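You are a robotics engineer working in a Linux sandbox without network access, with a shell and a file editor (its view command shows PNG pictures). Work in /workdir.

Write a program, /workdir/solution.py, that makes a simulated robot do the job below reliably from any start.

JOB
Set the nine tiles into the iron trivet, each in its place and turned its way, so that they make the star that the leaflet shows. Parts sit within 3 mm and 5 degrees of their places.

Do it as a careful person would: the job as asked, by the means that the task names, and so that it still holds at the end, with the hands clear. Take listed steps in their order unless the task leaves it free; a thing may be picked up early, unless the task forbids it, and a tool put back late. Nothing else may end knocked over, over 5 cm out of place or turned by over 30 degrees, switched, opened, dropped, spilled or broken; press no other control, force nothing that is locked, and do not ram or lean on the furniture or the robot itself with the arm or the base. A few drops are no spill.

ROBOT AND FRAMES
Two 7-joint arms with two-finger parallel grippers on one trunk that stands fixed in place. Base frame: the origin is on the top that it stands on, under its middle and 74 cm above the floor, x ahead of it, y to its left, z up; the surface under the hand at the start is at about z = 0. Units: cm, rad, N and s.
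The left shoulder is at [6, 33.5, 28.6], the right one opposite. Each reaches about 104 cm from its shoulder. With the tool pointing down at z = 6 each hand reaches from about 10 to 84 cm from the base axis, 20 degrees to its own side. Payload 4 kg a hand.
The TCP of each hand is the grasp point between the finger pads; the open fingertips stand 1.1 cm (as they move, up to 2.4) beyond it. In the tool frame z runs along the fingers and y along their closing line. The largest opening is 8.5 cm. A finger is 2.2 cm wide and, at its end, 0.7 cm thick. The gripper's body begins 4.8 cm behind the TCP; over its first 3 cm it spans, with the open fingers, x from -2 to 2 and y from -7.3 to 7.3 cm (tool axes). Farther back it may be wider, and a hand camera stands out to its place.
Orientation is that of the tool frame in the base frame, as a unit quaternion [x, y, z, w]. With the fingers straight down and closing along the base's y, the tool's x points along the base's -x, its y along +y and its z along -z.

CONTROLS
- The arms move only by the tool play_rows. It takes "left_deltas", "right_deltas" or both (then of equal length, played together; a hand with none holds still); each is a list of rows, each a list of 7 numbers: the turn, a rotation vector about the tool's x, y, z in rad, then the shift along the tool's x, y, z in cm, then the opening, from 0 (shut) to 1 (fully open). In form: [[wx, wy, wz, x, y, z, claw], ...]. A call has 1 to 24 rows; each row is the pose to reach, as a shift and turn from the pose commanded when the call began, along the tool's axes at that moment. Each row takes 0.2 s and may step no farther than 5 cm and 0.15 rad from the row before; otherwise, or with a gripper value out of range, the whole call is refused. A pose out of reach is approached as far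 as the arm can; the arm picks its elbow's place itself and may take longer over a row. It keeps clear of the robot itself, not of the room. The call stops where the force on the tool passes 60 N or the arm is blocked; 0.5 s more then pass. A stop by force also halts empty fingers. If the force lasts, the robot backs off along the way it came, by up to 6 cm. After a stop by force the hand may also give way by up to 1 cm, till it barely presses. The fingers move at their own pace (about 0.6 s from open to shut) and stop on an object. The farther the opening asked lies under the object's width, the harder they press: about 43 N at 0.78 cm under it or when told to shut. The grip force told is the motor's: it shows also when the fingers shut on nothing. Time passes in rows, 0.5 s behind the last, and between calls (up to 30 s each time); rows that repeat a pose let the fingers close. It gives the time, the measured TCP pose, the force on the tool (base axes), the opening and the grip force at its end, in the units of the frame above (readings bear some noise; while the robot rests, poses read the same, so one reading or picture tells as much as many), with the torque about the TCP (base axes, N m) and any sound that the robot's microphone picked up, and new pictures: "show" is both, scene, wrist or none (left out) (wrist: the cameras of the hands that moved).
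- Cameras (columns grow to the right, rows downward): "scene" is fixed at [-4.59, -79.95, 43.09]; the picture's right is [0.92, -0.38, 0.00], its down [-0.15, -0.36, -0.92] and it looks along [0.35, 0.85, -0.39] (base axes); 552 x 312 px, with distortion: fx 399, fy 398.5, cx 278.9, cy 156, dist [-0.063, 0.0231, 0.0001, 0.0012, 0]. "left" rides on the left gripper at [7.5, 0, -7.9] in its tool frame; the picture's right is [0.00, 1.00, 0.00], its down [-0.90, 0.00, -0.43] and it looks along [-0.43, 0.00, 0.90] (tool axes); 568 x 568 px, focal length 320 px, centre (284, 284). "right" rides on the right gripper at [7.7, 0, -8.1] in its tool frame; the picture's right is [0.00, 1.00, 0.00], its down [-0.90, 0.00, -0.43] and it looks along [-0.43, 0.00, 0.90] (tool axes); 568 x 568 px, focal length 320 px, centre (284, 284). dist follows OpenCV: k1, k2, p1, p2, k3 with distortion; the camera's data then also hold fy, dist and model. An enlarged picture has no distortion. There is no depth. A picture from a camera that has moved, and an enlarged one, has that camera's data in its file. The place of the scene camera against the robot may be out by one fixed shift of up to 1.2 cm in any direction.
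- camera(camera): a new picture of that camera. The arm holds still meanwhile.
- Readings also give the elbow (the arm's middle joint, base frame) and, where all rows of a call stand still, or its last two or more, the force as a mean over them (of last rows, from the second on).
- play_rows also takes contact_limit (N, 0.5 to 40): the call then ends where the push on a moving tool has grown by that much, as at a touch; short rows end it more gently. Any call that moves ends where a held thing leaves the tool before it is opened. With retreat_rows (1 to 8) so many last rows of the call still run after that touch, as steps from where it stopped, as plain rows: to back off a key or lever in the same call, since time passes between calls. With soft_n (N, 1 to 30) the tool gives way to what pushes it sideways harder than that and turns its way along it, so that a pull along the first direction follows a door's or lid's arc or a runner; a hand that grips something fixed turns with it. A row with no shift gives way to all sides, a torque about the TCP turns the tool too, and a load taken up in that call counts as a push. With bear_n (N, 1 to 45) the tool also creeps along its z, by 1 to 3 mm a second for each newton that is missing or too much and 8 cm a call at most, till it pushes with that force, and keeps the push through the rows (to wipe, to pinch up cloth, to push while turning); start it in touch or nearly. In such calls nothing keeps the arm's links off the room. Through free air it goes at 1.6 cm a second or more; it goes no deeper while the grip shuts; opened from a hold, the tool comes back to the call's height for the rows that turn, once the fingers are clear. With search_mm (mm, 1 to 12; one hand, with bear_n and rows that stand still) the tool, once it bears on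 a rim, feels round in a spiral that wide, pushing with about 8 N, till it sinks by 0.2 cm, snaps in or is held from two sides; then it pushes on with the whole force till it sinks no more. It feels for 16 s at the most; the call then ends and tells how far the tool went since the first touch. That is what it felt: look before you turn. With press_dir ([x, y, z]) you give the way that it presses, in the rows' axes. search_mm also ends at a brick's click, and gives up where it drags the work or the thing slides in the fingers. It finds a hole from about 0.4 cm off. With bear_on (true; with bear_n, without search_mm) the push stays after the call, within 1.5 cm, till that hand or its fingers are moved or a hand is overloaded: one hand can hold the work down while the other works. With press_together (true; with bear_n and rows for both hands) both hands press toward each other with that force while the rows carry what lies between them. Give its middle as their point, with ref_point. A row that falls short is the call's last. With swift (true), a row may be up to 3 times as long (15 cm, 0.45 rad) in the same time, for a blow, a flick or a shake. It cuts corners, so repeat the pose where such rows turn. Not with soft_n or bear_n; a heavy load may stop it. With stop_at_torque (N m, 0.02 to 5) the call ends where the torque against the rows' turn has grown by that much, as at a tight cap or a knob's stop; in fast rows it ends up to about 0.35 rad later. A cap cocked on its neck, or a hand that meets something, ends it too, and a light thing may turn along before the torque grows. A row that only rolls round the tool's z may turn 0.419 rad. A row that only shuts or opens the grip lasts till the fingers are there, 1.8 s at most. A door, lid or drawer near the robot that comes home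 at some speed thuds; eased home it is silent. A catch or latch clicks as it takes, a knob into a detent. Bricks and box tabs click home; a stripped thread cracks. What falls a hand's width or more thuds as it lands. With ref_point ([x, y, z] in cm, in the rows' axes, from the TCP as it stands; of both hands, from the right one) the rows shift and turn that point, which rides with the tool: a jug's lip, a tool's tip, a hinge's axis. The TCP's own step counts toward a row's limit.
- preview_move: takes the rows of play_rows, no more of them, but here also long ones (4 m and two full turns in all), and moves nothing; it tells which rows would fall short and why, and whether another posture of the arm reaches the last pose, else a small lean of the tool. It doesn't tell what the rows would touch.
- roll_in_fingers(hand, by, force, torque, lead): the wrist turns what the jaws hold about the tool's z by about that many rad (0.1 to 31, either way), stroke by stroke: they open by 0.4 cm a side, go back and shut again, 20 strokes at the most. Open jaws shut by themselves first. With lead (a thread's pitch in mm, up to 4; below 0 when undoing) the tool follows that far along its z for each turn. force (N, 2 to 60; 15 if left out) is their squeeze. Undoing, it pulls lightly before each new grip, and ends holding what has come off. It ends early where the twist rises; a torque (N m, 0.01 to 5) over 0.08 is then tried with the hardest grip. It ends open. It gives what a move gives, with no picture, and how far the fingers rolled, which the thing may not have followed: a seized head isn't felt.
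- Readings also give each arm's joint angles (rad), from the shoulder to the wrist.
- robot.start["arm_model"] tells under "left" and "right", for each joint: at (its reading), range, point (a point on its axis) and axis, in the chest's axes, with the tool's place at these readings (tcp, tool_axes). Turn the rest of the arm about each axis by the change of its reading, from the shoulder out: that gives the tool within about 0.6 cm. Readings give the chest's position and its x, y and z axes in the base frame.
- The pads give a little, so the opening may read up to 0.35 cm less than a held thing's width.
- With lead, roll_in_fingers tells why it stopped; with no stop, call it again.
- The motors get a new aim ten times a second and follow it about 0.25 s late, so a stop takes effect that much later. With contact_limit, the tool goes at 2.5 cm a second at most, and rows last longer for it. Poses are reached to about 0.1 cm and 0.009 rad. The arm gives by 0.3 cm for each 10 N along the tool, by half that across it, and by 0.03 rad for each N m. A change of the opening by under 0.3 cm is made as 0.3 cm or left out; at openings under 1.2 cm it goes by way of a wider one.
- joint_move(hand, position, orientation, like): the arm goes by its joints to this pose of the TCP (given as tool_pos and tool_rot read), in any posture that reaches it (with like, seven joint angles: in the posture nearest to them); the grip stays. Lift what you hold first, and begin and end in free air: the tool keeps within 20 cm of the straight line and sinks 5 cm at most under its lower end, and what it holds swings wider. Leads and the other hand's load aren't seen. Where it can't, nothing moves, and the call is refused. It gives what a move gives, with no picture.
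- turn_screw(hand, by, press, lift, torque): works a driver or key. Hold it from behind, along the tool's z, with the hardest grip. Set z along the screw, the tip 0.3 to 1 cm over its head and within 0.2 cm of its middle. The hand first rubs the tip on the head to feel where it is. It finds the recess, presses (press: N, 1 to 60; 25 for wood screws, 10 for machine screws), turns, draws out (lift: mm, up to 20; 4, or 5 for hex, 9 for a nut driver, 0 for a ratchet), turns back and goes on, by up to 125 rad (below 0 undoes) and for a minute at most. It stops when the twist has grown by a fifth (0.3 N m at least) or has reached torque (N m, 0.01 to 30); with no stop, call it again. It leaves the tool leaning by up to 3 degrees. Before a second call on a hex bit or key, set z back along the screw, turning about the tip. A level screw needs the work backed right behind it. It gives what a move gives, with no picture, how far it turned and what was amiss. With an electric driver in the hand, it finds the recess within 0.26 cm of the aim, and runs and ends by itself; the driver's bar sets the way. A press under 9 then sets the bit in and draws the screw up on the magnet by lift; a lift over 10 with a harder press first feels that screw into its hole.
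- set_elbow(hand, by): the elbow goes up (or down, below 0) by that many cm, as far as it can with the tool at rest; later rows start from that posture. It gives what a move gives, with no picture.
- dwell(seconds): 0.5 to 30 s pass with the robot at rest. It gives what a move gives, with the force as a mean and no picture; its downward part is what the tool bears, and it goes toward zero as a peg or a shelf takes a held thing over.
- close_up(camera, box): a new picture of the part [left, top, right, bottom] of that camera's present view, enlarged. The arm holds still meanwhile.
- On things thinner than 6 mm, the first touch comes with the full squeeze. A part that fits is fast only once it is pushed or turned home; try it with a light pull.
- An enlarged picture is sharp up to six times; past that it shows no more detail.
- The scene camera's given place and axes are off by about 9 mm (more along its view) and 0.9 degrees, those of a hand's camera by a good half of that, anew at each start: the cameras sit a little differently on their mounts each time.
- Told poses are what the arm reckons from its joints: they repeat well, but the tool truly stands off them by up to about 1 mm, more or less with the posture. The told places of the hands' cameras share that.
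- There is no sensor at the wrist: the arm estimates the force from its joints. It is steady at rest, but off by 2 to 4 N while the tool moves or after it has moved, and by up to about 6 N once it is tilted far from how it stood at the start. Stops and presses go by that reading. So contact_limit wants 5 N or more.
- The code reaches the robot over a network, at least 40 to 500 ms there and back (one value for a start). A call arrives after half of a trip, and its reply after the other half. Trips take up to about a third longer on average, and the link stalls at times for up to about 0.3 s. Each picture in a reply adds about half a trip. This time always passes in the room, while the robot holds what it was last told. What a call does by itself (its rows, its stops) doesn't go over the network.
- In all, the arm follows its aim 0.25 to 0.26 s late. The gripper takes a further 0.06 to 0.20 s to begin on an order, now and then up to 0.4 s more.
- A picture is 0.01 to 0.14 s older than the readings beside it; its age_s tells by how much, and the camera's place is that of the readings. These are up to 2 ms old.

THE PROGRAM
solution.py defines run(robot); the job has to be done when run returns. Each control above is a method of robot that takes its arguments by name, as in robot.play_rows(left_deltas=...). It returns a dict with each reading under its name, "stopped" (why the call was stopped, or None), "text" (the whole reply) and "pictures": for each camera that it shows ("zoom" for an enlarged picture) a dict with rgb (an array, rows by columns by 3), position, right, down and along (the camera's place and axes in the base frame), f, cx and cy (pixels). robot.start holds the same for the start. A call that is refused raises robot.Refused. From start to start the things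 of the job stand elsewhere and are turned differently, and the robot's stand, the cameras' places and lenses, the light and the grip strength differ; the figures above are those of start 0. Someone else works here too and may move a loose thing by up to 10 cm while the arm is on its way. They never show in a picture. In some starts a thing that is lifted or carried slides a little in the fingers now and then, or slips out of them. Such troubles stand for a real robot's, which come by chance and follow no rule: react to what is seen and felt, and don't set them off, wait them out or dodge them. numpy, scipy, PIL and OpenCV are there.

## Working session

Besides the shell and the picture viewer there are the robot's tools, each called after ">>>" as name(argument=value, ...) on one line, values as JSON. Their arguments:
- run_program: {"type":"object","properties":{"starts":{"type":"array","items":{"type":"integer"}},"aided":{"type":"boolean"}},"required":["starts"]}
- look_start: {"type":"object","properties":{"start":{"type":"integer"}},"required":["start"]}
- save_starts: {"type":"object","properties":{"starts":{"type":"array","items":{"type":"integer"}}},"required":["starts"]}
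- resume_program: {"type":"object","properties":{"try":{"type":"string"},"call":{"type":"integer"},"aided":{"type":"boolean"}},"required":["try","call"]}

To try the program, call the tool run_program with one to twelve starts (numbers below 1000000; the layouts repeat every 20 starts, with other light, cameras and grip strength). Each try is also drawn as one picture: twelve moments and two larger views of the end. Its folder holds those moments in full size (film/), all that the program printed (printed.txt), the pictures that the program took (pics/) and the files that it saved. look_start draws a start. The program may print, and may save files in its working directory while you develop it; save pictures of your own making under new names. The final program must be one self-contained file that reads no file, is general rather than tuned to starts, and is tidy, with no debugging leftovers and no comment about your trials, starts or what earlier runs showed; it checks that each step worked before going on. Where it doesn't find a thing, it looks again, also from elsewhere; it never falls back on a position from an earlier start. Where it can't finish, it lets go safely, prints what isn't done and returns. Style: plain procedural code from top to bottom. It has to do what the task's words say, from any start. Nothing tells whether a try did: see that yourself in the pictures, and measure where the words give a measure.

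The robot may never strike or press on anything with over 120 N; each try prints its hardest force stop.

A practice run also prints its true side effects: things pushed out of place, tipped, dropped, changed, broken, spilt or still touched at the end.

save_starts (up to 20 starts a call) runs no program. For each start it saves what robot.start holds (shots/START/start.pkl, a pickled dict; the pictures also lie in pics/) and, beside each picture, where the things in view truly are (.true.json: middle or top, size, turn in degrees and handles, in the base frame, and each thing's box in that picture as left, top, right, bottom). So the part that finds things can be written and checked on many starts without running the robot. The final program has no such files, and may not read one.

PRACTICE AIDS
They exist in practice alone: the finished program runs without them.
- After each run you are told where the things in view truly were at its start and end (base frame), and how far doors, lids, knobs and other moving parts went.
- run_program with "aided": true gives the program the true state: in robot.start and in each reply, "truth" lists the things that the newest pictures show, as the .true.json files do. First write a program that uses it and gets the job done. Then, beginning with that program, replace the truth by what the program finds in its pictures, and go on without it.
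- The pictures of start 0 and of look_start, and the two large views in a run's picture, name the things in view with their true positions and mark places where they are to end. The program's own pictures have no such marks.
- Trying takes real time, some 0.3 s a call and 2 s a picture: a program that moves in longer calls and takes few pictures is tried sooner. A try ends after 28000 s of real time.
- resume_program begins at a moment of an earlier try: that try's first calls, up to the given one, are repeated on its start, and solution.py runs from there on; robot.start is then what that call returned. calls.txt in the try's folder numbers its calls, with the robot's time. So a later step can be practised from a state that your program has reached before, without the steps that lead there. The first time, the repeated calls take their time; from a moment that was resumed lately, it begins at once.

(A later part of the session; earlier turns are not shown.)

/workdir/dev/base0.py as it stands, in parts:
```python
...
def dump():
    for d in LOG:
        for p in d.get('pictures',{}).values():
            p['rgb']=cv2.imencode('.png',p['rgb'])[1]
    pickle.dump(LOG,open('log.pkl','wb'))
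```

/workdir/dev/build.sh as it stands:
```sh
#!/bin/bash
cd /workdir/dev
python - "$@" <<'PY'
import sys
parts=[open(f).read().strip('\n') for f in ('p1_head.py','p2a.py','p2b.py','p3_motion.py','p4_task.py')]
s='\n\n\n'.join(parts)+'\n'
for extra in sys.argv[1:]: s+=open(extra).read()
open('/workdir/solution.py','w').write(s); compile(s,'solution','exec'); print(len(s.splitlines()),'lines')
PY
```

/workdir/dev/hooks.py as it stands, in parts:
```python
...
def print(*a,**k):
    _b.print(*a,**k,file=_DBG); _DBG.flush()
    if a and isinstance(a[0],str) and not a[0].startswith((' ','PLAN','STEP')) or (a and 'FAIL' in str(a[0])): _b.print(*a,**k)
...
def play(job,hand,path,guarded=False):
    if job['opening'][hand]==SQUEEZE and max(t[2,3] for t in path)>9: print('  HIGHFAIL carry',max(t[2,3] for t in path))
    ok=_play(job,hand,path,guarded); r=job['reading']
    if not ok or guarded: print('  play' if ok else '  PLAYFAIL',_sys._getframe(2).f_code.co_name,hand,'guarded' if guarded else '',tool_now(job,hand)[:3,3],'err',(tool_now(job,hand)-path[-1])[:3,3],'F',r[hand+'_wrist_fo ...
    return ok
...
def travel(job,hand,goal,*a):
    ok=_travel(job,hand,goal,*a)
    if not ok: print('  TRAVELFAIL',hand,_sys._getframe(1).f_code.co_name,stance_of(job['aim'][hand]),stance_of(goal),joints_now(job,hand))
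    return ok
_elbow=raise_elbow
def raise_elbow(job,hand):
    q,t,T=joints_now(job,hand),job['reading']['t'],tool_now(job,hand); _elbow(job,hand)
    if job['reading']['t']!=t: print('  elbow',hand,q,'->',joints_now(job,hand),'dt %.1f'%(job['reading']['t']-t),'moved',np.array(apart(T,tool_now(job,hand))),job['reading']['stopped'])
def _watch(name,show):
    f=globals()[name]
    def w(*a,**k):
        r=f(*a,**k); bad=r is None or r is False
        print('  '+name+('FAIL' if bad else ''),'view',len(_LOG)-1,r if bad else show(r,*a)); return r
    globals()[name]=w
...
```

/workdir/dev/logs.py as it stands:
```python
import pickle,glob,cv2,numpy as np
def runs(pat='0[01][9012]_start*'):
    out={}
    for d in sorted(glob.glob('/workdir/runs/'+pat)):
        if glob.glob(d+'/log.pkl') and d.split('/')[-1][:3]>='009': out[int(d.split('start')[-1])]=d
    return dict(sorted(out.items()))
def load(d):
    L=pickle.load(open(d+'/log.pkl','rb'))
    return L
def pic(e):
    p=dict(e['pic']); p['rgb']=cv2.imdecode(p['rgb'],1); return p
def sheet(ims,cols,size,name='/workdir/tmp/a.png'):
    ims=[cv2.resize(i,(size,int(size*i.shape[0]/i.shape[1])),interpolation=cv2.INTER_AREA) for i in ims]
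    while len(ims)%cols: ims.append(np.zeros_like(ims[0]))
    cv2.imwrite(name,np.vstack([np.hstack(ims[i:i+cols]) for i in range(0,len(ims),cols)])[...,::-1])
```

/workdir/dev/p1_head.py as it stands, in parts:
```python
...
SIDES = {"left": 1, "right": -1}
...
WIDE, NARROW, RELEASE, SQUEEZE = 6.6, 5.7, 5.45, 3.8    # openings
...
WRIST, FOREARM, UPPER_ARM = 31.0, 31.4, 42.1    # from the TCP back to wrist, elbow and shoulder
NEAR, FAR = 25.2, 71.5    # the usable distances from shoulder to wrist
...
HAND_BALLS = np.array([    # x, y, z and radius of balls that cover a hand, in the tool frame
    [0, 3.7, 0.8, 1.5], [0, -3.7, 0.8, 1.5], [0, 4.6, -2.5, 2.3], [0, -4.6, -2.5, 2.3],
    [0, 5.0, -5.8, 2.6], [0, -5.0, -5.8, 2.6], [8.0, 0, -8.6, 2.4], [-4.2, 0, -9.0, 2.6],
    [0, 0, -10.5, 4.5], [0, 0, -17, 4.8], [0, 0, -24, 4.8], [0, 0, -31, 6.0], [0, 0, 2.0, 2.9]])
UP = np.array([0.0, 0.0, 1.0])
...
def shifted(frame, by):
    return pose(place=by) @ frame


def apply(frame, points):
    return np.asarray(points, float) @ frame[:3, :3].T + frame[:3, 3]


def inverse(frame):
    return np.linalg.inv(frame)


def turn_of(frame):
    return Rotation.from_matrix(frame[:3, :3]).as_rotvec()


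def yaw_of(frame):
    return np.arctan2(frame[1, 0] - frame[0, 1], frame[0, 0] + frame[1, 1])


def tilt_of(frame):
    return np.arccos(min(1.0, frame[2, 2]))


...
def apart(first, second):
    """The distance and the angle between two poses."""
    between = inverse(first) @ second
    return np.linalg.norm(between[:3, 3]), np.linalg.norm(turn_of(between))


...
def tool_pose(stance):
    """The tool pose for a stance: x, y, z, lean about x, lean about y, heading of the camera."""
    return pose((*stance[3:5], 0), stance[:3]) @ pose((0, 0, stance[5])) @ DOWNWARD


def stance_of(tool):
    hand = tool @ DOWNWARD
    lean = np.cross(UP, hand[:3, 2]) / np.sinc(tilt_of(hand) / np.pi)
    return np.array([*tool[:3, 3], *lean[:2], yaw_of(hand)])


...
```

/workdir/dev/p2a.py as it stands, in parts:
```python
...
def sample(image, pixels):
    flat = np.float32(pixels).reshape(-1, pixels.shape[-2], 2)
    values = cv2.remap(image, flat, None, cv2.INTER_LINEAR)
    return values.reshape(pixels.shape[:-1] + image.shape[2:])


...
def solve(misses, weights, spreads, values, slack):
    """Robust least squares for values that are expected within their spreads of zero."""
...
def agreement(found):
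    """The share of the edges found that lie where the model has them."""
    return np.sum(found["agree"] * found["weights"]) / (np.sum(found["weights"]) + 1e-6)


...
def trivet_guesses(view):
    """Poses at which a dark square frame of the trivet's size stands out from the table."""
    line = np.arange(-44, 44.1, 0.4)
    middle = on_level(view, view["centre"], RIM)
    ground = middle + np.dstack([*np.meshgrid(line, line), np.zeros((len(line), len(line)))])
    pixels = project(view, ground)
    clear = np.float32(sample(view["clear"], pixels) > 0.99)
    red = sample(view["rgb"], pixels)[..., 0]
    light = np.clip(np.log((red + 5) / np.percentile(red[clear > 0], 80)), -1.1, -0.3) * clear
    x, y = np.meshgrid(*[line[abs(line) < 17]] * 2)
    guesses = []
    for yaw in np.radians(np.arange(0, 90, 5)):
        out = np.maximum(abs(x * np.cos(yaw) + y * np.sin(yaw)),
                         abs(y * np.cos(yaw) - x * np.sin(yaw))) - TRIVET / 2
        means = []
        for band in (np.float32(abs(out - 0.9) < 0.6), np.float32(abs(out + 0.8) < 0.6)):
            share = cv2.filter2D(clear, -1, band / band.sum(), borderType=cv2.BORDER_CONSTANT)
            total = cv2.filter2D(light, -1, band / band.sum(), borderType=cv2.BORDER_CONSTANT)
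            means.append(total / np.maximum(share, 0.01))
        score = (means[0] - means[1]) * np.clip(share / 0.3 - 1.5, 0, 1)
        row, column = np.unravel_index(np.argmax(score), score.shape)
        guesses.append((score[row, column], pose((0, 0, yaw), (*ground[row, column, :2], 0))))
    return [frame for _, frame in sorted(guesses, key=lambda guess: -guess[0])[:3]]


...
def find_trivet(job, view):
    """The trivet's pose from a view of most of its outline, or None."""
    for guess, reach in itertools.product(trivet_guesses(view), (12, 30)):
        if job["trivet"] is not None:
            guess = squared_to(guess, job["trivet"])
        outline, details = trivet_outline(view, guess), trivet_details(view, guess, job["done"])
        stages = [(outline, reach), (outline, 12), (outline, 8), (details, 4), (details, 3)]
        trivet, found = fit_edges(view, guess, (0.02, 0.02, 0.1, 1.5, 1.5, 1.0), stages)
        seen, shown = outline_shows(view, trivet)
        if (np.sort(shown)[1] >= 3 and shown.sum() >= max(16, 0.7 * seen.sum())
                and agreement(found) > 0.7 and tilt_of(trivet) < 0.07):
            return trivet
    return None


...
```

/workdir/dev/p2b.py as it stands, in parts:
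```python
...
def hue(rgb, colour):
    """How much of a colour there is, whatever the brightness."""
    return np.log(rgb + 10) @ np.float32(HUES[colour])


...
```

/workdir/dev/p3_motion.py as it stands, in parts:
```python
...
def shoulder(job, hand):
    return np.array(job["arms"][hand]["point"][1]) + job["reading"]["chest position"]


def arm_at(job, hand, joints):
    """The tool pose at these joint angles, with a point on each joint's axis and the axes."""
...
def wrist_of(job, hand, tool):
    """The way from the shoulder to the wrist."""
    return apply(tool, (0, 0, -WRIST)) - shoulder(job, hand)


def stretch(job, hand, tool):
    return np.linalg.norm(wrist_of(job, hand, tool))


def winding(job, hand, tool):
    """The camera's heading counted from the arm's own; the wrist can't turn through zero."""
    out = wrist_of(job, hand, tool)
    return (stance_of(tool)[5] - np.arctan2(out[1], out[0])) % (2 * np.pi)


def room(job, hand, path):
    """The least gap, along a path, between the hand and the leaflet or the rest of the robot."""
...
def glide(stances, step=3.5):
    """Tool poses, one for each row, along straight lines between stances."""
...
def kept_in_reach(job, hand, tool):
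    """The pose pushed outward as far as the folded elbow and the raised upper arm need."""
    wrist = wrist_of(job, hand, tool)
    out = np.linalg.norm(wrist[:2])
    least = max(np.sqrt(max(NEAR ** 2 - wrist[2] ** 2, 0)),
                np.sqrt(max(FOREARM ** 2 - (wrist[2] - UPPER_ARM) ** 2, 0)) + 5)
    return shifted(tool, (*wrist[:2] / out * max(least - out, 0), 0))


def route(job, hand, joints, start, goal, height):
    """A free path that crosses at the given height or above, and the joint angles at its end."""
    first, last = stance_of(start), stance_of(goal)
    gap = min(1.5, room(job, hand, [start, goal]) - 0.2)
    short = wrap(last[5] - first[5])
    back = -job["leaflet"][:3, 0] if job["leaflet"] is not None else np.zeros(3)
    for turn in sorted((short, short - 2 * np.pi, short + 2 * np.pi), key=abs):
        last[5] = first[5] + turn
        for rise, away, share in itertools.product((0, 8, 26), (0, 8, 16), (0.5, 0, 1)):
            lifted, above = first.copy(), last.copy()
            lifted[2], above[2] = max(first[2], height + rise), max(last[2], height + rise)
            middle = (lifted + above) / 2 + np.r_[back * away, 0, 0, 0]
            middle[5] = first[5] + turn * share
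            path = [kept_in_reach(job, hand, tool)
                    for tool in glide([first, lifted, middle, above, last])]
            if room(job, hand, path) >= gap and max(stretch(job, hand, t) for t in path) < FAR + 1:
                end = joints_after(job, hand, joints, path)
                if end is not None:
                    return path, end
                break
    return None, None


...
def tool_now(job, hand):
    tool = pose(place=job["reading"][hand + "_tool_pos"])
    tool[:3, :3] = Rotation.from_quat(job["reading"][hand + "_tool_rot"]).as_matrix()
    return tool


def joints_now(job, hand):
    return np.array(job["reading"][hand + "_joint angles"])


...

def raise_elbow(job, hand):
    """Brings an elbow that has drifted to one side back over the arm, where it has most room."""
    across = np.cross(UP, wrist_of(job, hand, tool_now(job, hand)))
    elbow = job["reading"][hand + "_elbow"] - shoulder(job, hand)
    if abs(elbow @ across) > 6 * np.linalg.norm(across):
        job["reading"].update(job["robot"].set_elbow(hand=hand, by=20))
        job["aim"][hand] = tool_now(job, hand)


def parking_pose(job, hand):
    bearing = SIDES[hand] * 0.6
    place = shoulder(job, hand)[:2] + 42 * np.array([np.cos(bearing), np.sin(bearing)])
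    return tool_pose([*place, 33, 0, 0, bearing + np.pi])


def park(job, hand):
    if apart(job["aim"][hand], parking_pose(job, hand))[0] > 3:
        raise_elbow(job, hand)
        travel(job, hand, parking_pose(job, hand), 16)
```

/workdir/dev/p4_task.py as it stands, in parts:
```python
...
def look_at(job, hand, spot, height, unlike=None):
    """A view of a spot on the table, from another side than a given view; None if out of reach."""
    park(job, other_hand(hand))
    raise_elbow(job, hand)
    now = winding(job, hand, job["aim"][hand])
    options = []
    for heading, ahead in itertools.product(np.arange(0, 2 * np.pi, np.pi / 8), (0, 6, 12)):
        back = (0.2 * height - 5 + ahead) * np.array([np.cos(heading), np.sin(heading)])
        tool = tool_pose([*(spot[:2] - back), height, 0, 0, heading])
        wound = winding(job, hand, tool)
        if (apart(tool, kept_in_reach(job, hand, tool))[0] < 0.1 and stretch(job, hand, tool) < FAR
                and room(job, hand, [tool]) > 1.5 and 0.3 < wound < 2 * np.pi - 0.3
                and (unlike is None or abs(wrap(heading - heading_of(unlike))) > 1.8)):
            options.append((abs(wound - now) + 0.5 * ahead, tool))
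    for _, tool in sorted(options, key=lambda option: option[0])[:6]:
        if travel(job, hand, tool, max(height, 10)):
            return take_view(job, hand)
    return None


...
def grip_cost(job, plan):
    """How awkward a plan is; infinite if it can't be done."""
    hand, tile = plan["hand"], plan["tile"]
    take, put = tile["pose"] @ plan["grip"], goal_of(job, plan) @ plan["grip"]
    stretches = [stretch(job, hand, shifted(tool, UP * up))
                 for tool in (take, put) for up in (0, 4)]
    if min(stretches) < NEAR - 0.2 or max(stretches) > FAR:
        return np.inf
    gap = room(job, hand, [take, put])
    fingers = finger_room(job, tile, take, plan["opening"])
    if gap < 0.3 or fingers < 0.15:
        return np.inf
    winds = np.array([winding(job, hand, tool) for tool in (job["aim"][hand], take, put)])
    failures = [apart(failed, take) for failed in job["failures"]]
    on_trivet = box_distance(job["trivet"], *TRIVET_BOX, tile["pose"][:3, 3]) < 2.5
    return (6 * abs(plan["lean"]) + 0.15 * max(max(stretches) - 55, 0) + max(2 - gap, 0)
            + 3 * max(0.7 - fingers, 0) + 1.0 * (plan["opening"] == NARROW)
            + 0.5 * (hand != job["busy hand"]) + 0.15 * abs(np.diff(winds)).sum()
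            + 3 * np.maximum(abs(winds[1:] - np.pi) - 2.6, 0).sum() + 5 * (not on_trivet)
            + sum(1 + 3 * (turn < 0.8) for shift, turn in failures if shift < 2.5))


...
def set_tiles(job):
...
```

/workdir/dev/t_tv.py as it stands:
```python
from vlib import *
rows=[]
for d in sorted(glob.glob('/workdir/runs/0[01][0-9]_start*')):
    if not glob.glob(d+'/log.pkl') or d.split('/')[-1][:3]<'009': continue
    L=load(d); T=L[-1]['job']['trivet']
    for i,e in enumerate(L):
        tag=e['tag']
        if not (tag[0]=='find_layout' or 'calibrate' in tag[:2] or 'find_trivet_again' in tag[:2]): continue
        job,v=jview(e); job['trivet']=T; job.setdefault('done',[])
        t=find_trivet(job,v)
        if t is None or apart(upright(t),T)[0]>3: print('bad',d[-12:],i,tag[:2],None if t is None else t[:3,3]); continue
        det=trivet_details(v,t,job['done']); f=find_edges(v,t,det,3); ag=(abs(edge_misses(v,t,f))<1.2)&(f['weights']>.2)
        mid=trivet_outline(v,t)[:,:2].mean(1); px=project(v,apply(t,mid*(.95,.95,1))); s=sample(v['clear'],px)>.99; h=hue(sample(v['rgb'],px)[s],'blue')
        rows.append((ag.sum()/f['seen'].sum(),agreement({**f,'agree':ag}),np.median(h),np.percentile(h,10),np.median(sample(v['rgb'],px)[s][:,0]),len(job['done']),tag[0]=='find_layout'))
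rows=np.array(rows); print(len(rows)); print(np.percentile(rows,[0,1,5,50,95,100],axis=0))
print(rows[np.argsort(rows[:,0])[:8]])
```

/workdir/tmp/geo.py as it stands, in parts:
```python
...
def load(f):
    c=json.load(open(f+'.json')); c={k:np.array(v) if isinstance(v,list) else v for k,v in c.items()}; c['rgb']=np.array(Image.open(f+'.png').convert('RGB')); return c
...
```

```bash
cd /workdir/runs/018_start145 && cut -c1-260 dbg.txt | sed -n '55,110p'; wc -l calls.txt; sed -n '60,130p' calls.txt | cut -c1-150
```

```text
  play put_in left guarded [27.95  8.18  3.88] err [ 0.02 -0.    0.02] F [-2.0, -1.1, -0.4] w 4.79 q [0.728, 0.565, -0.157, 2.229, 0.248, 0.361, 0.478] t 110.3  
  view 14 left ['carry', 'set_tiles'] t 112.7 [27.91  8.2   7.77 -0.01 -0.    1.57] tiles 6 done 2
  track_trivet view 14 (array([-0.01, -0.01, -0.06]), np.float64(0.0))
  is_seated view 14 (0, 1) True
  elbow right [ 0.    0.33  0.87  1.48 -0.25  1.45  0.27] -> [-0.1   0.3   0.71  1.48 -0.2   1.43  0.21] dt 1.6 moved [0.01 0.  ] None
PLAN (0, -1) red [ 38.95 -16.37   2.31] tilt 0 left q 0 lean 0 6.6 cost 6.5 cpu 0.1
  view 15 left ['close_in', 'w'] t 118.0 [ 38.93 -16.39   6.84   0.    -0.     0.18] tiles 6 done 3
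  close_in view 15 (array([ 38.95, -16.41,   2.39]), np.float64(0.0))
  play pick_up left guarded [ 38.95 -16.37   3.62] err [-0.    0.04 -0.02] F [1.9, 2.0, 2.3] w 6.65 q [0.726, 1.019, -0.534, 1.248, 0.539, 1.016, 1.634] t 120.7  
  pick_up view 15 
  view 16 left ['line_up', 'put_in'] t 130.6 [28.02 -5.07  5.65  0.    0.    3.14] tiles 5 done 3
  fit_held_tile view 16 (array([0.05, 0.01, 0.07]), array([0.21, 0.15, 0.17]))
  track_trivet view 16 (array([ 0.03, -0.05,  0.02]), np.float64(0.1))
  play put_in left guarded [27.96 -5.1   3.98] err [-0.01 -0.01  0.12] F [0.3, 0.7, 3.2] w 4.79 q [1.162, 0.688, 0.176, 1.876, -0.204, 0.595, -0.862] t 133.2  
  view 17 left ['carry', 'set_tiles'] t 135.5 [28.02 -5.14  7.81 -0.    0.   -3.14] tiles 5 done 3
  track_trivet view 17 (array([0.02, 0.  , 0.01]), np.float64(0.0))
  is_seated view 17 (0, -1) True
PLAN (-1, 0) red [20.99 29.87  2.12] tilt 0 left q 0 lean -0.3 6.6 cost 7.3 cpu 0.1
  view 18 left ['close_in', 'w'] t 139.6 [21.59 29.95  6.97 -0.02  0.3  -3.08] tiles 5 done 4
  close_in view 18 (array([20.82, 29.85,  2.22]), np.float64(0.0))
  play pick_up left guarded [21.45 29.86  3.69] err [ 0.01 -0.02 -0.01] F [-1.4, -0.3, 2.0] w 6.65 q [0.188, 0.545, 0.112, 2.506, -0.246, 0.405, 0.108] t 142.3  
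  pick_up view 18 
  view 19 left ['line_up', 'put_in'] t 149.4 [21.43  2.09  5.96 -0.3   0.   -1.57] tiles 4 done 4
  fit_held_tile view 19 (array([-0.  ,  0.02,  0.01]), array([ 0.21, -1.34,  0.02]))
  track_trivet view 19 (array([-0.03,  0.03,  0.05]), np.float64(-0.3))
  play put_in left guarded [21.38  2.02  4.09] err [ 0.03 -0.11  0.01] F [-1.5, -3.1, -1.1] w 4.79 q [0.988, 0.536, 0.024, 2.426, -1.878, 0.175, -0.675] t 152.0  
  view 20 left ['carry', 'set_tiles'] t 154.8 [21.32  2.14  8.05 -0.28 -0.01 -1.57] tiles 4 done 4
  track_trivet view 20 (array([ 0.01, -0.01,  0.04]), np.float64(0.0))
  is_seated view 20 (-1, 0) True
  elbow left [ 0.41  0.52 -0.74  2.38 -2.04 -0.23 -0.53] -> [ 0.63  0.45 -0.44  2.39 -2.79 -0.12  0.22] dt 3.0 moved [0.05 0.  ] None
PLAN (1, 1) blue [34.95 34.14  2.25] tilt 0 left q 0 lean 0 6.6 cost 5.3 cpu 0.1
  view 21 left ['close_in', 'w'] t 161.2 [34.99 34.18  6.91 -0.   -0.   -0.74] tiles 4 done 5
  close_in view 21 (array([34.94, 34.14,  2.33]), np.float64(0.0))
  play pick_up left guarded [34.95 34.16  3.54] err [ 0.01  0.02 -0.04] F [0.1, 0.2, -0.4] w 6.65 q [-0.278, 0.553, -0.309, 2.36, -2.555, -0.291, 0.185] t 163.9  
  pick_up view 21 
  view 22 left ['line_up', 'put_in'] t 172.0 [34.55  8.11  5.72  0.   -0.    3.14] tiles 3 done 5
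  fit_held_tile view 22 (array([-0.03,  0.03, -0.03]), array([0.17, 0.03, 0.23]))
  track_trivet view 22 (array([-0.08,  0.03,  0.02]), np.float64(0.3))
  play put_in left guarded [34.52  8.23  3.88] err [0.01 0.02 0.02] F [0.3, 0.0, -0.5] w 4.79 q [0.082, 0.862, -0.953, 2.066, -2.096, -0.792, 1.44] t 174.7  
  view 23 left ['carry', 'set_tiles'] t 177.0 [34.53  8.24  7.8  -0.01 -0.   -3.14] tiles 3 done 5
  track_trivet view 23 (array([0.02, 0.01, 0.01]), np.float64(0.1))
  is_seated view 23 (1, 1) True
  elbow left [ 0.03  0.8  -1.04  2.04 -2.21 -0.87  1.52] -> [ 0.52  0.54 -0.26  2.05 -2.91 -0.58  2.2 ] dt 2.7 moved [0.09 0.  ] None
PLAN (1, -1) blue [ 42.57 -28.09   2.22] tilt 17 right q 0 lean 0 6.6 cost 6.2 cpu 0.3
  TRAVELFAIL left park [34.49  8.18  7.75 -0.01 -0.   -3.14] [40.38 57.16 33.    0.    0.   -2.54] [ 0.52  0.54 -0.26  2.05 -2.91 -0.58  2.2 ]
  view 24 right ['close_in', 'w'] t 185.3 [ 42.97 -28.03   6.71   0.01   0.3   -1.59] tiles 3 done 6
  close_inFAIL view 24 False
PLAN (1, -1) blue [ 42.51 -28.13   2.23] tilt 18 right q 0 lean 0 6.6 cost 5.6 cpu 0.3
  TRAVELFAIL left park [34.49  8.18  7.75 -0.01 -0.   -3.14] [40.38 57.16 33.    0.    0.   -2.54] [ 0.52  0.54 -0.26  2.05 -2.91 -0.58  2.19]
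  view 25 right ['close_in', 'w'] t 186.8 [ 42.98 -28.15   6.77   0.     0.31  -1.59] tiles 3 done 6
  close_inFAIL view 25 False
PLAN (1, -1) blue [ 42.51 -28.11   2.24] tilt 18 right q 0 lean 0 6.6 cost 5.6 cpu 0.3
  TRAVELFAIL left park [34.49  8.18  7.75 -0.01 -0.   -3.14] [40.38 57.16 33.    0.    0.   -2.54] [ 0.52  0.54 -0.26  2.05 -2.91 -0.58  2.19]
  view 26 right ['close_in', 'w'] t 188.5 [ 42.93 -28.1    6.77  -0.     0.32  -1.59] tiles 3 done 6
  close_inFAIL view 26 False
PLAN (1, -1) blue [ 42.51 -28.15   2.24] tilt 18 right q 0 lean 0 6.6 cost 5.5 cpu 0.3
255 calls.txt
60 110.3 s play_rows
61 111.6 s play_rows
62 112.7 s play_rows
63 112.8 s camera
64 114.3 s set_elbow
65 118.0 s play_rows
66 118.2 s camera
67 119.3 s play_rows
68 120.7 s play_rows
69 122.2 s play_rows
70 123.6 s play_rows
71 129.1 s play_rows
72 130.6 s play_rows
73 130.7 s camera
74 131.8 s play_rows
75 133.2 s play_rows
76 134.5 s play_rows
77 135.5 s play_rows
78 135.7 s camera
79 139.6 s play_rows
80 139.7 s camera
81 140.8 s play_rows
82 142.3 s play_rows
83 143.7 s play_rows
84 145.2 s play_rows
85 149.4 s play_rows
86 149.5 s camera
87 150.5 s play_rows
88 152.0 s play_rows
89 153.3 s play_rows
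90 154.8 s play_rows
91 155.0 s camera
92 157.8 s set_elbow
93 161.2 s play_rows
94 161.3 s camera
95 162.4 s play_rows
96 163.9 s play_rows
97 165.1 s play_rows
98 166.6 s play_rows
99 172.0 s play_rows
100 172.2 s camera
101 173.2 s play_rows
102 174.7 s play_rows
103 175.9 s play_rows
104 177.0 s play_rows
105 177.1 s camera
106 179.7 s set_elbow
107 185.3 s play_rows
108 185.4 s camera
109 186.8 s play_rows
110 187.0 s camera
111 188.5 s play_rows
112 188.7 s camera
113 190.1 s play_rows
114 190.2 s camera
115 191.6 s play_rows
116 191.8 s camera
117 193.2 s play_rows
118 193.4 s camera
119 194.8 s play_rows
120 195.0 s camera
121 196.3 s play_rows
122 196.5 s camera
123 197.9 s play_rows
124 198.1 s camera
125 199.5 s play_rows
126 199.6 s camera
127 201.0 s play_rows
128 201.2 s camera
129 202.6 s play_rows
130 202.7 s camera
```

```bash
cd /workdir/dev && cat > t_flip.py <<'EOF'
from vlib import *
L=load('/workdir/runs/018_start145')
for vi,q in ((20,[0.63,0.45,-0.44,2.39,-2.79,-0.12,0.22]),(20,[0.41,0.52,-0.74,2.38,-2.04,-0.23,-0.53]),(23,[0.52,0.54,-0.26,2.05,-2.91,-0.58,2.2]),(23,[0.03,0.8,-1.04,2.04,-2.21,-0.87,1.52])):
    job=dict(L[vi]['job']); hand='left'; q=np.array(q)
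    T=arm_at(job,hand,q)[0]; st=stance_of(T); hi=np.r_[st[:2],36,0,0,st[5]]
    path=[kept_in_reach(job,hand,t) for t in glide([st,hi])]
    print('start',st,'room',room(job,hand,path))
    for aim in path+[path[-1]]:
        tool, points, axes = arm_at(job, hand, q)
        J = np.vstack([np.cross(axes, tool[:3, 3] - points).T / 100, axes.T])
        e = np.r_[(aim[:3, 3] - tool[:3, 3]) / 100, turn_of(aim @ inverse(tool))]
        q = q + J.T @ np.linalg.solve(J @ J.T + 1e-4 * np.eye(6), e)
    print('raised',q)
    usual=(-0.6*SIDES[hand],0.27,0,1.47,0,1.4,0)
    for j in np.linspace(q,usual,8):
        t=arm_at(job,hand,j)[0]; b=apply(t,HAND_BALLS[:,:3])
        print('   ',t[:3,3],t[:3,2],'low',(b[:,2]-HAND_BALLS[:,3]).min().round(1),'room',room(job,hand,[t]).round(1))
print(stance_of(parking_pose(job,hand)), job['leaflet'][:3,3], yaw_of(job['leaflet']))
EOF
python t_flip.py
```

```text
start [21.    2.52  7.74 -0.27  0.   -1.57] room 8.267867590825427
raised [ 0.41  0.17 -0.83  1.56 -3.01 -1.47  0.32]
    [21.74  1.01 36.  ] [ 0. -0. -1.] low 31.1 room 8.7
    [46.28  1.22 40.44] [ 0.53 -0.13 -0.84] low 35.9 room 13.6
    [63.74  7.   50.96] [ 0.86 -0.14 -0.49] low 46.0 room 19.5
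    [71.92 12.58 59.47] [ 0.96 -0.22 -0.19] low 53.1 room 26.6
    [73.92 17.51 59.35] [ 0.92 -0.35 -0.18] low 53.1 room 26.6
    [71.13 26.25 50.22] [ 0.8  -0.38 -0.46] low 45.6 room 19.1
    [60.77 41.05 38.47] [ 0.52 -0.21 -0.83] low 33.9 room 15.0
    [40.97 56.74 32.9 ] [ 0.  0. -1.] low 28.0 room 29.2
start [21.37  2.08  8.11 -0.28 -0.01 -1.57] room 8.505618436151428
raised [ 0.1   0.4  -1.45  1.55 -2.74 -1.54  0.02]
    [21.87  1.07 36.  ] [ 0.  0. -1.] low 31.1 room 8.8
    [44.76 -2.93 38.78] [ 0.47 -0.22 -0.86] low 34.2 room 14.1
    [62.81  0.8  47.81] [ 0.81 -0.28 -0.52] low 43.1 room 16.6
    [71.83  6.61 55.63] [ 0.91 -0.35 -0.24] low 49.5 room 23.0
    [74.12 12.97 55.64] [ 0.87 -0.45 -0.22] low 49.5 room 23.0
    [71.42 23.55 47.33] [ 0.75 -0.44 -0.49] low 42.6 room 16.1
    [61.09 40.13 36.97] [ 0.49 -0.23 -0.84] low 32.4 room 14.1
    [40.97 56.74 32.9 ] [ 0.  0. -1.] low 28.0 room 29.2
start [34.43  8.22  7.6  -0.    0.01 -3.14] room 8.779365109346653
raised [ 0.42  0.17 -0.36  1.51 -3.08 -1.47  2.36]
    [34.43  8.22 36.  ] [ 0. -0. -1.] low 31.1 room 21.5
    [55.91 16.62 40.62] [ 0.54  0.09 -0.84] low 36.0 room 9.5
    [69.72 24.93 51.4 ] [ 0.87  0.15 -0.47] low 47.6 room 21.1
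    [75.72 28.64 60.01] [ 0.98  0.05 -0.18] low 55.3 room 28.5
    [76.44 29.75 59.77] [ 0.97 -0.16 -0.18] low 54.9 room 28.4
    [72.19 34.05 50.48] [ 0.85 -0.26 -0.46] low 46.7 room 20.2
    [60.58 44.35 38.61] [ 0.53 -0.17 -0.83] low 34.0 room 17.5
    [40.97 56.74 32.9 ] [ 0.  0. -1.] low 28.0 room 29.2
start [34.37  8.23  7.66 -0.01  0.   -3.13] room 8.885504988208941
raised [-0.21  0.48 -1.45  1.5  -2.67 -1.58  1.91]
    [34.37  8.24 36.  ] [ 0. -0. -1.] low 31.1 room 21.5
    [55.69  9.99 38.44] [ 0.51 -0.07 -0.86] low 33.8 room 7.3
    [70.77 15.75 47.31] [ 0.85 -0.07 -0.52] low 43.4 room 16.9
    [77.23 20.07 55.08] [ 0.96 -0.16 -0.24] low 50.6 room 24.1
    [77.51 23.24 55.06] [ 0.92 -0.31 -0.22] low 50.9 room 24.4
    [72.85 30.15 46.82] [ 0.79 -0.36 -0.49] low 42.9 room 16.4
    [61.07 43.03 36.69] [ 0.5  -0.2  -0.84] low 32.1 room 16.4
    [40.97 56.74 32.9 ] [ 0.  0. -1.] low 28.0 room 29.2
[40.38 57.16 33.    0.    0.   -2.54] [44.5  -0.22  0.  ] -0.021510325615644053
```

```bash
cd /workdir/dev && cp p3_motion.py p3_motion.bak3 && cp p4_task.py p4_task.bak3 && cp p2a.py p2a.bak3 && python - <<'EOF'
def sub(f,a,b):
    s=open(f).read(); assert s.count(a)==1,(f,a,s.count(a)); open(f,'w').write(s.replace(a,b))
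# A1 posture reset
sub('p3_motion.py','''def raise_elbow(job, hand):
    """Brings an elbow that has drifted to one side back over the arm, where it has most room."""
    across = np.cross(UP, wrist_of(job, hand, tool_now(job, hand)))
    elbow = job["reading"][hand + "_elbow"] - shoulder(job, hand)
    if abs(elbow @ across) > 6 * np.linalg.norm(across):
        job["reading"].update(job["robot"].set_elbow(hand=hand, by=20))
        job["aim"][hand] = tool_now(job, hand)


def parking_pose(job, hand):
    bearing = SIDES[hand] * 0.6
    place = shoulder(job, hand)[:2] + 42 * np.array([np.cos(bearing), np.sin(bearing)])
    return tool_pose([*place, 33, 0, 0, bearing + np.pi])


def park(job, hand):
    if apart(job["aim"][hand], parking_pose(job, hand))[0] > 3:
        raise_elbow(job, hand)
        travel(job, hand, parking_pose(job, hand), 16)
''','''def parking_joints(hand):
    return np.array([-0.6 * SIDES[hand], 0.27, 0, 1.47, 0, 1.4, 0])


def parking_pose(job, hand):
    return arm_at(job, hand, parking_joints(hand))[0]


def park_by_joints(job, hand):
    """Parks an arm from any posture: straight up first, then in short moves of its joints."""
    stance = stance_of(job["aim"][hand])
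    high = np.r_[stance[:2], 36, 0, 0, stance[5]]
    play(job, hand, [kept_in_reach(job, hand, tool) for tool in glide([stance, high])])
    for joints in np.linspace(joints_now(job, hand), parking_joints(hand), 8)[1:]:
        tool = arm_at(job, hand, joints)[0]
        if job["aim"][hand][2, 3] < 30 or room(job, hand, [tool]) < 1:
            return
        try:
            job["reading"].update(job["robot"].joint_move(
                hand=hand, position=tool[:3, 3].tolist(), like=joints.tolist(),
                orientation=Rotation.from_matrix(tool[:3, :3]).as_quat().tolist()))
        except job["robot"].Refused:
            continue
        job["aim"][hand] = tool_now(job, hand)


def wrist_flipped(job, hand):
    return abs(joints_now(job, hand)[4]) > 1.6


def ease_arm(job, hand):
    """Gives an arm its room back where the elbow has drifted aside or the wrist has flipped."""
    across = np.cross(UP, wrist_of(job, hand, tool_now(job, hand)))
    elbow = job["reading"][hand + "_elbow"] - shoulder(job, hand)
    if abs(elbow @ across) > 6 * np.linalg.norm(across) and not wrist_flipped(job, hand):
        job["reading"].update(job["robot"].set_elbow(hand=hand, by=20))
        job["aim"][hand] = tool_now(job, hand)
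    if wrist_flipped(job, hand):
        park_by_joints(job, hand)


def park(job, hand):
    if apart(job["aim"][hand], parking_pose(job, hand))[0] > 3:
        ease_arm(job, hand)
        if not travel(job, hand, parking_pose(job, hand), 16):
            park_by_joints(job, hand)
''')
s=open('p4_task.py').read().replace('raise_elbow','ease_arm'); open('p4_task.py','w').write(s)
s=open('hooks.py').read().replace('raise_elbow','ease_arm'); open('hooks.py','w').write(s)
# A2
sub('p3_motion.py','''def winding(job''','''def wrist_bend(job, hand, tool):
    """How far the hand is bent inward from the forearm's line; near zero the wrist may flip."""
    wrist = wrist_of(job, hand, tool)
    out, length = np.linalg.norm(wrist[:2]), np.linalg.norm(wrist)
    at_wrist = np.arccos((FOREARM ** 2 + length ** 2 - UPPER_ARM ** 2) / (2 * FOREARM * length))
    return np.arctan2(out, -wrist[2]) - at_wrist - np.arcsin(tool[:2, 2] @ wrist[:2] / out)


def winding(job''')
sub('p4_task.py','''            + 3 * np.maximum(abs(winds[1:] - np.pi) - 2.6, 0).sum() + 5 * (not on_trivet)
''','''            + 3 * np.maximum(abs(winds[1:] - np.pi) - 2.6, 0).sum() + 5 * (not on_trivet)
            + sum(10 * max(0.1 - wrist_bend(job, hand, tool), 0) for tool in (take, put))
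''')
# A3
sub('p3_motion.py','''    """The pose pushed outward as far as the folded elbow and the raised upper arm need."""
''','''    """The pose pushed outward or drawn inward as far as the arm's reach needs."""
''')
sub('p3_motion.py','''    return shifted(tool, (*wrist[:2] / out * max(least - out, 0), 0))
''','''    most = np.sqrt(FAR ** 2 - wrist[2] ** 2)
    return shifted(tool, (*wrist[:2] * (np.clip(out, least, most) / out - 1), 0))
''')
sub('p3_motion.py','''            if room(job, hand, path) >= gap and max(stretch(job, hand, t) for t in path) < FAR + 1:
''','''            if room(job, hand, path) >= gap:
''')
sub('p4_task.py','''        if (apart(tool, kept_in_reach(job, hand, tool))[0] < 0.1 and stretch(job, hand, tool) < FAR
''','''        if (apart(tool, kept_in_reach(job, hand, tool))[0] < 0.1
''')
# B
sub('p2a.py','''    red = sample(view["rgb"], pixels)[..., 0]
    light = np.clip(np.log((red + 5) / np.percentile(red[clear > 0], 80)), -1.1, -0.3) * clear
''','''    rgb = sample(view["rgb"], pixels)
    light = np.log((rgb[..., 0] + 5) / np.percentile(rgb[clear > 0, 0], 80))
    light[hue(rgb, "blue") < -0.7] = 0    # what is brown isn't iron
    light = np.clip(light, -1.1, -0.3) * clear
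''')
sub('p2a.py','''                and agreement(found) > 0.7 and tilt_of(trivet) < 0.07):
''','''                and found["agree"].sum() > 0.42 * found["seen"].sum()
                and agreement(found) > 0.7 and tilt_of(trivet) < 0.07):
''')
EOF
python - <<'EOF'
import sys; sys.path.insert(0,'/workdir/dev')
from vlib import *
for r in ('018_start145','018_start140','017_start29'):
    L=load('/workdir/runs/'+r); job=dict(L[5]['job'])
    for h in SIDES:
        print(r,h,stance_of(parking_pose(job,h)), job['arms'][h]['at'], job['reading']['chest position'])
EOF
time python t_tv.py
```

```text
018_start145 left [40.97 56.74 32.9   0.   -0.   -2.54] [-0.59202, 0.32184, -1.20637, 1.61722, 0.30648, 1.41249, 2.49565] [0.02, 0.0, 28.59]
018_start145 right [40.82 -9.03 32.91  0.   -0.   -2.54] [0.13055, 0.41068, -0.57107, 1.50029, 0.2255, 1.29695, 2.41693] [0.02, 0.0, 28.59]
018_start140 left [40.97 56.75 32.87  0.   -0.   -2.54] [-0.02304, 0.24016, -0.53669, 1.49732, 0.122, 1.43798, 2.62393] [0.01, 0.0, 28.56]
018_start140 right [40.81 -9.03 32.87  0.   -0.   -2.54] [-0.19565, 0.32777, -0.80146, 1.62717, 0.24435, 1.2905, 2.49565] [0.01, 0.0, 28.56]
017_start29 left [40.93 56.74 32.88  0.   -0.   -2.54] [0.05323, 0.25587, -0.4681, 1.52071, 0.11729, 1.39277, 2.61189] [-0.02, -0.01, 28.57]
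017_start29 right [40.79 -9.04 32.88  0.   -0.   -2.54] [-0.15882, 0.31556, -0.78627, 1.51285, 0.22445, 1.40569, 2.50141] [-0.02, -0.01, 28.57]
bad 018_start144 4 ['look_at', 'calibrate'] None
bad 018_start144 5 ['look_at', 'find_trivet_again'] None
376
[[  0.58   0.76  -0.5   -1.04  64.43   0.     0.  ]
 [  0.7    0.79  -0.46  -0.55  71.87   0.     0.  ]
 [  0.75   0.82  -0.37  -0.43  77.1    0.     0.  ]
 [  0.9    0.92  -0.24  -0.31 103.17   0.     0.  ]
 [  0.99   0.99  -0.14  -0.17 131.83   9.     1.  ]
 [  1.     1.    -0.03  -0.04 170.22   9.     1.  ]]
[[  0.58   0.9   -0.28  -0.36 140.71   0.     1.  ]
 [  0.67   0.92  -0.22  -0.29 111.42   0.     1.  ]
 [  0.7    0.79  -0.25  -0.29 121.63   0.     1.  ]
 [  0.7    0.88  -0.24  -0.28 104.37   0.     1.  ]
 [  0.7    0.81  -0.26  -0.35 104.56   0.     0.  ]
 [  0.7    0.83  -0.28  -0.34 103.26   0.     0.  ]
 [  0.71   0.8   -0.22  -0.29 109.9    0.     0.  ]
 [  0.71   0.85  -0.41  -0.43 136.49   0.     0.  ]]
real	1m8.375s
user	1m7.818s
sys	0m0.527s
```

```bash
cd /workdir/dev && python - <<'EOF'
def sub(f,a,b):
    s=open(f).read(); assert s.count(a)==1,(f,a,s.count(a)); open(f,'w').write(s.replace(a,b))
sub('p3_motion.py','''def parking_joints(hand):
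    return np.array([-0.6 * SIDES[hand], 0.27, 0, 1.47, 0, 1.4, 0])


def parking_pose(job, hand):
    return arm_at(job, hand, parking_joints(hand))[0]
''','''def parking_pose(job, hand):
    return arm_at(job, hand, PARKED)[0]
''')
sub('p3_motion.py','parking_joints(hand)','PARKED')
sub('p1_head.py','''LEANS = ''','''PARKED = np.array([-0.6, 0.27, 0, 1.47, 0, 1.4, 0])    # the joint angles of an arm that waits
LEANS = ''')
s=open('hooks.py').read()
s=s.replace("def _watch(name,show):","""_pbj=park_by_joints
def park_by_joints(job,hand):
    q,t=joints_now(job,hand),job['reading']['t']; _pbj(job,hand)
    print('  JOINTPARKFAIL',hand,q,'->',joints_now(job,hand),'dt %.1f'%(job['reading']['t']-t),tool_now(job,hand)[:3,3],job['reading']['stopped'])
def _watch(name,show):""")
open('hooks.py','w').write(s)
EOF
python - <<'EOF'
import sys; sys.path.insert(0,'/workdir/dev')
from vlib import *
for r in ('018_start145',):
    L=load('/workdir/runs/'+r); job=dict(L[5]['job'])
    for h in SIDES:
        print(r,h,stance_of(parking_pose(job,h)))
# resume test: job state from log view 23
import pickle
job=L[23]['job']; pickle.dump({k:v for k,v in job.items() if k not in ('reading',)},open('/workdir/dev/job23.pkl','wb'))
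open('/workdir/dev/resume_flip.py','w').write('''
import base64 as _b64
_JOB=_pickle.loads(_b64.b64decode(%r))
def _run(robot):
    job=dict(_JOB); job["robot"]=robot; job["reading"]=dict(robot.start)
    job["aim"]={hand: tool_now(job, hand) for hand in SIDES}
    job["done"]=job["done"]+[(1,1)]
    set_tiles(job); print("All nine")
    for hand in SIDES: park(job,hand)
    job["opening"]["right"]=WIDE
    look_at(job,"right",job["trivet"][:3,3],17); park_by_joints(job,"right")
''' % __import__('base64').b64encode(open('/workdir/dev/job23.pkl','rb').read()))
EOF
./build.sh hooks.py resume_flip.py
```

```text
018_start145 left [40.97 56.74 32.9   0.   -0.   -2.54]
018_start145 right [ 40.97 -56.75  32.91  -0.    -0.     2.54]
1434 lines
```

>>> resume_program(try="018_start145", call=106)

```text
start 145: the program ran to its end; ended at 321 s after 74 calls; force stops 0; side effects: none; picture: runs/019_start145/film.png
truly, at the start (base frame, cm): iron trivet middle [27.9, 1.6, 0.9], turned -90.0 degrees; centre tile middle [29.0, -20.4, 1.6], turned -87.0 degrees; star point tile middle [20.9, 29.8, 1.6], turned 4.0 degrees; corner tile middle [20.8, 20.6, 1.6], turned -93.0 degrees; star point tile middle [31.7, 24.8, 1.6], turned 101.0 degrees; corner tile middle [20.3, -27.4, 1.6], turned -85.0 degrees; star point tile middle [29.9, -29.0, 1.6], turned -64.0 degrees; corner tile middle [34.9, 34.1, 1.6], turned -42.0 degrees; star point tile middle [38.9, -16.4, 1.6], turned 10.0 degrees; corner tile middle [42.3, -28.1, 1.5], turned -2.0 degrees; star trivet leaflet middle [54.1, -0.4, 13.3], turned -91.0 degrees; right tile board middle [29.0, -25.0, 0.4], turned -90.0 degrees; left tile board middle [25.8, 25.2, 0.4], turned -90.0 degrees
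truly, at the end (base frame, cm): iron trivet middle [27.9, 1.6, 0.9], turned -90.0 degrees; centre tile middle [27.9, 1.5, 1.9], turned -90.0 degrees; star point tile middle [21.4, 1.5, 1.9], turned 90.0 degrees; corner tile middle [21.3, 8.1, 1.9], turned -89.0 degrees; star point tile middle [27.9, 8.1, 1.9], turned 0.0 degrees; corner tile middle [21.3, -5.1, 1.9], turned 0.0 degrees; star point tile middle [34.5, 1.6, 1.9], turned -90.0 degrees; corner tile middle [34.4, 8.2, 1.9], turned -180.0 degrees; star point tile middle [28.0, -5.1, 1.9], turned -180.0 degrees; corner tile middle [34.6, -5.0, 1.9], turned 90.0 degrees
  JOINTPARKFAIL left [ 0.52  0.54 -0.26  2.05 -2.91 -0.58  2.2 ] -> [-0.6   0.27  0.01  1.47 -0.    1.4   0.01] dt 17.3 [40.89 56.76 32.91] None
All nine
  JOINTPARKFAIL right [ 0.87  0.37 -0.17  1.89  0.08  0.89  0.1 ] -> [-0.61  0.27 -0.01  1.47  0.    1.4  -0.  ] dt 12.2 [ 40.94 -56.8   32.9 ] None
cpu 2 views 14
```

View /workdir/runs/019_start145/film.png

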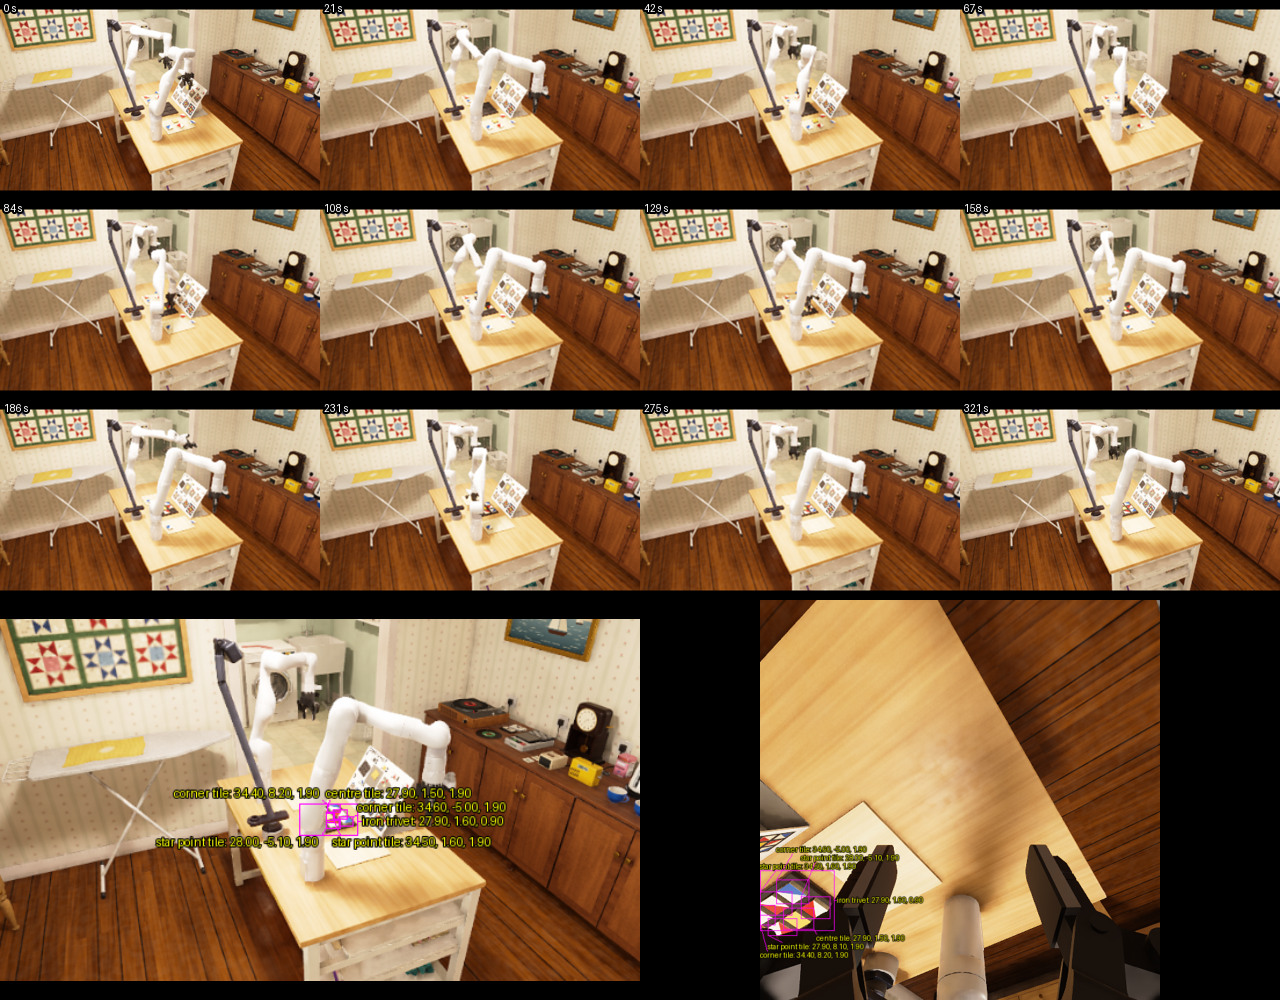

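```bash
cd /workdir/dev && ./build.sh hooks.py && awk 'length>100' /workdir/dev/p*.py | head
```

```text
1423 lines
```

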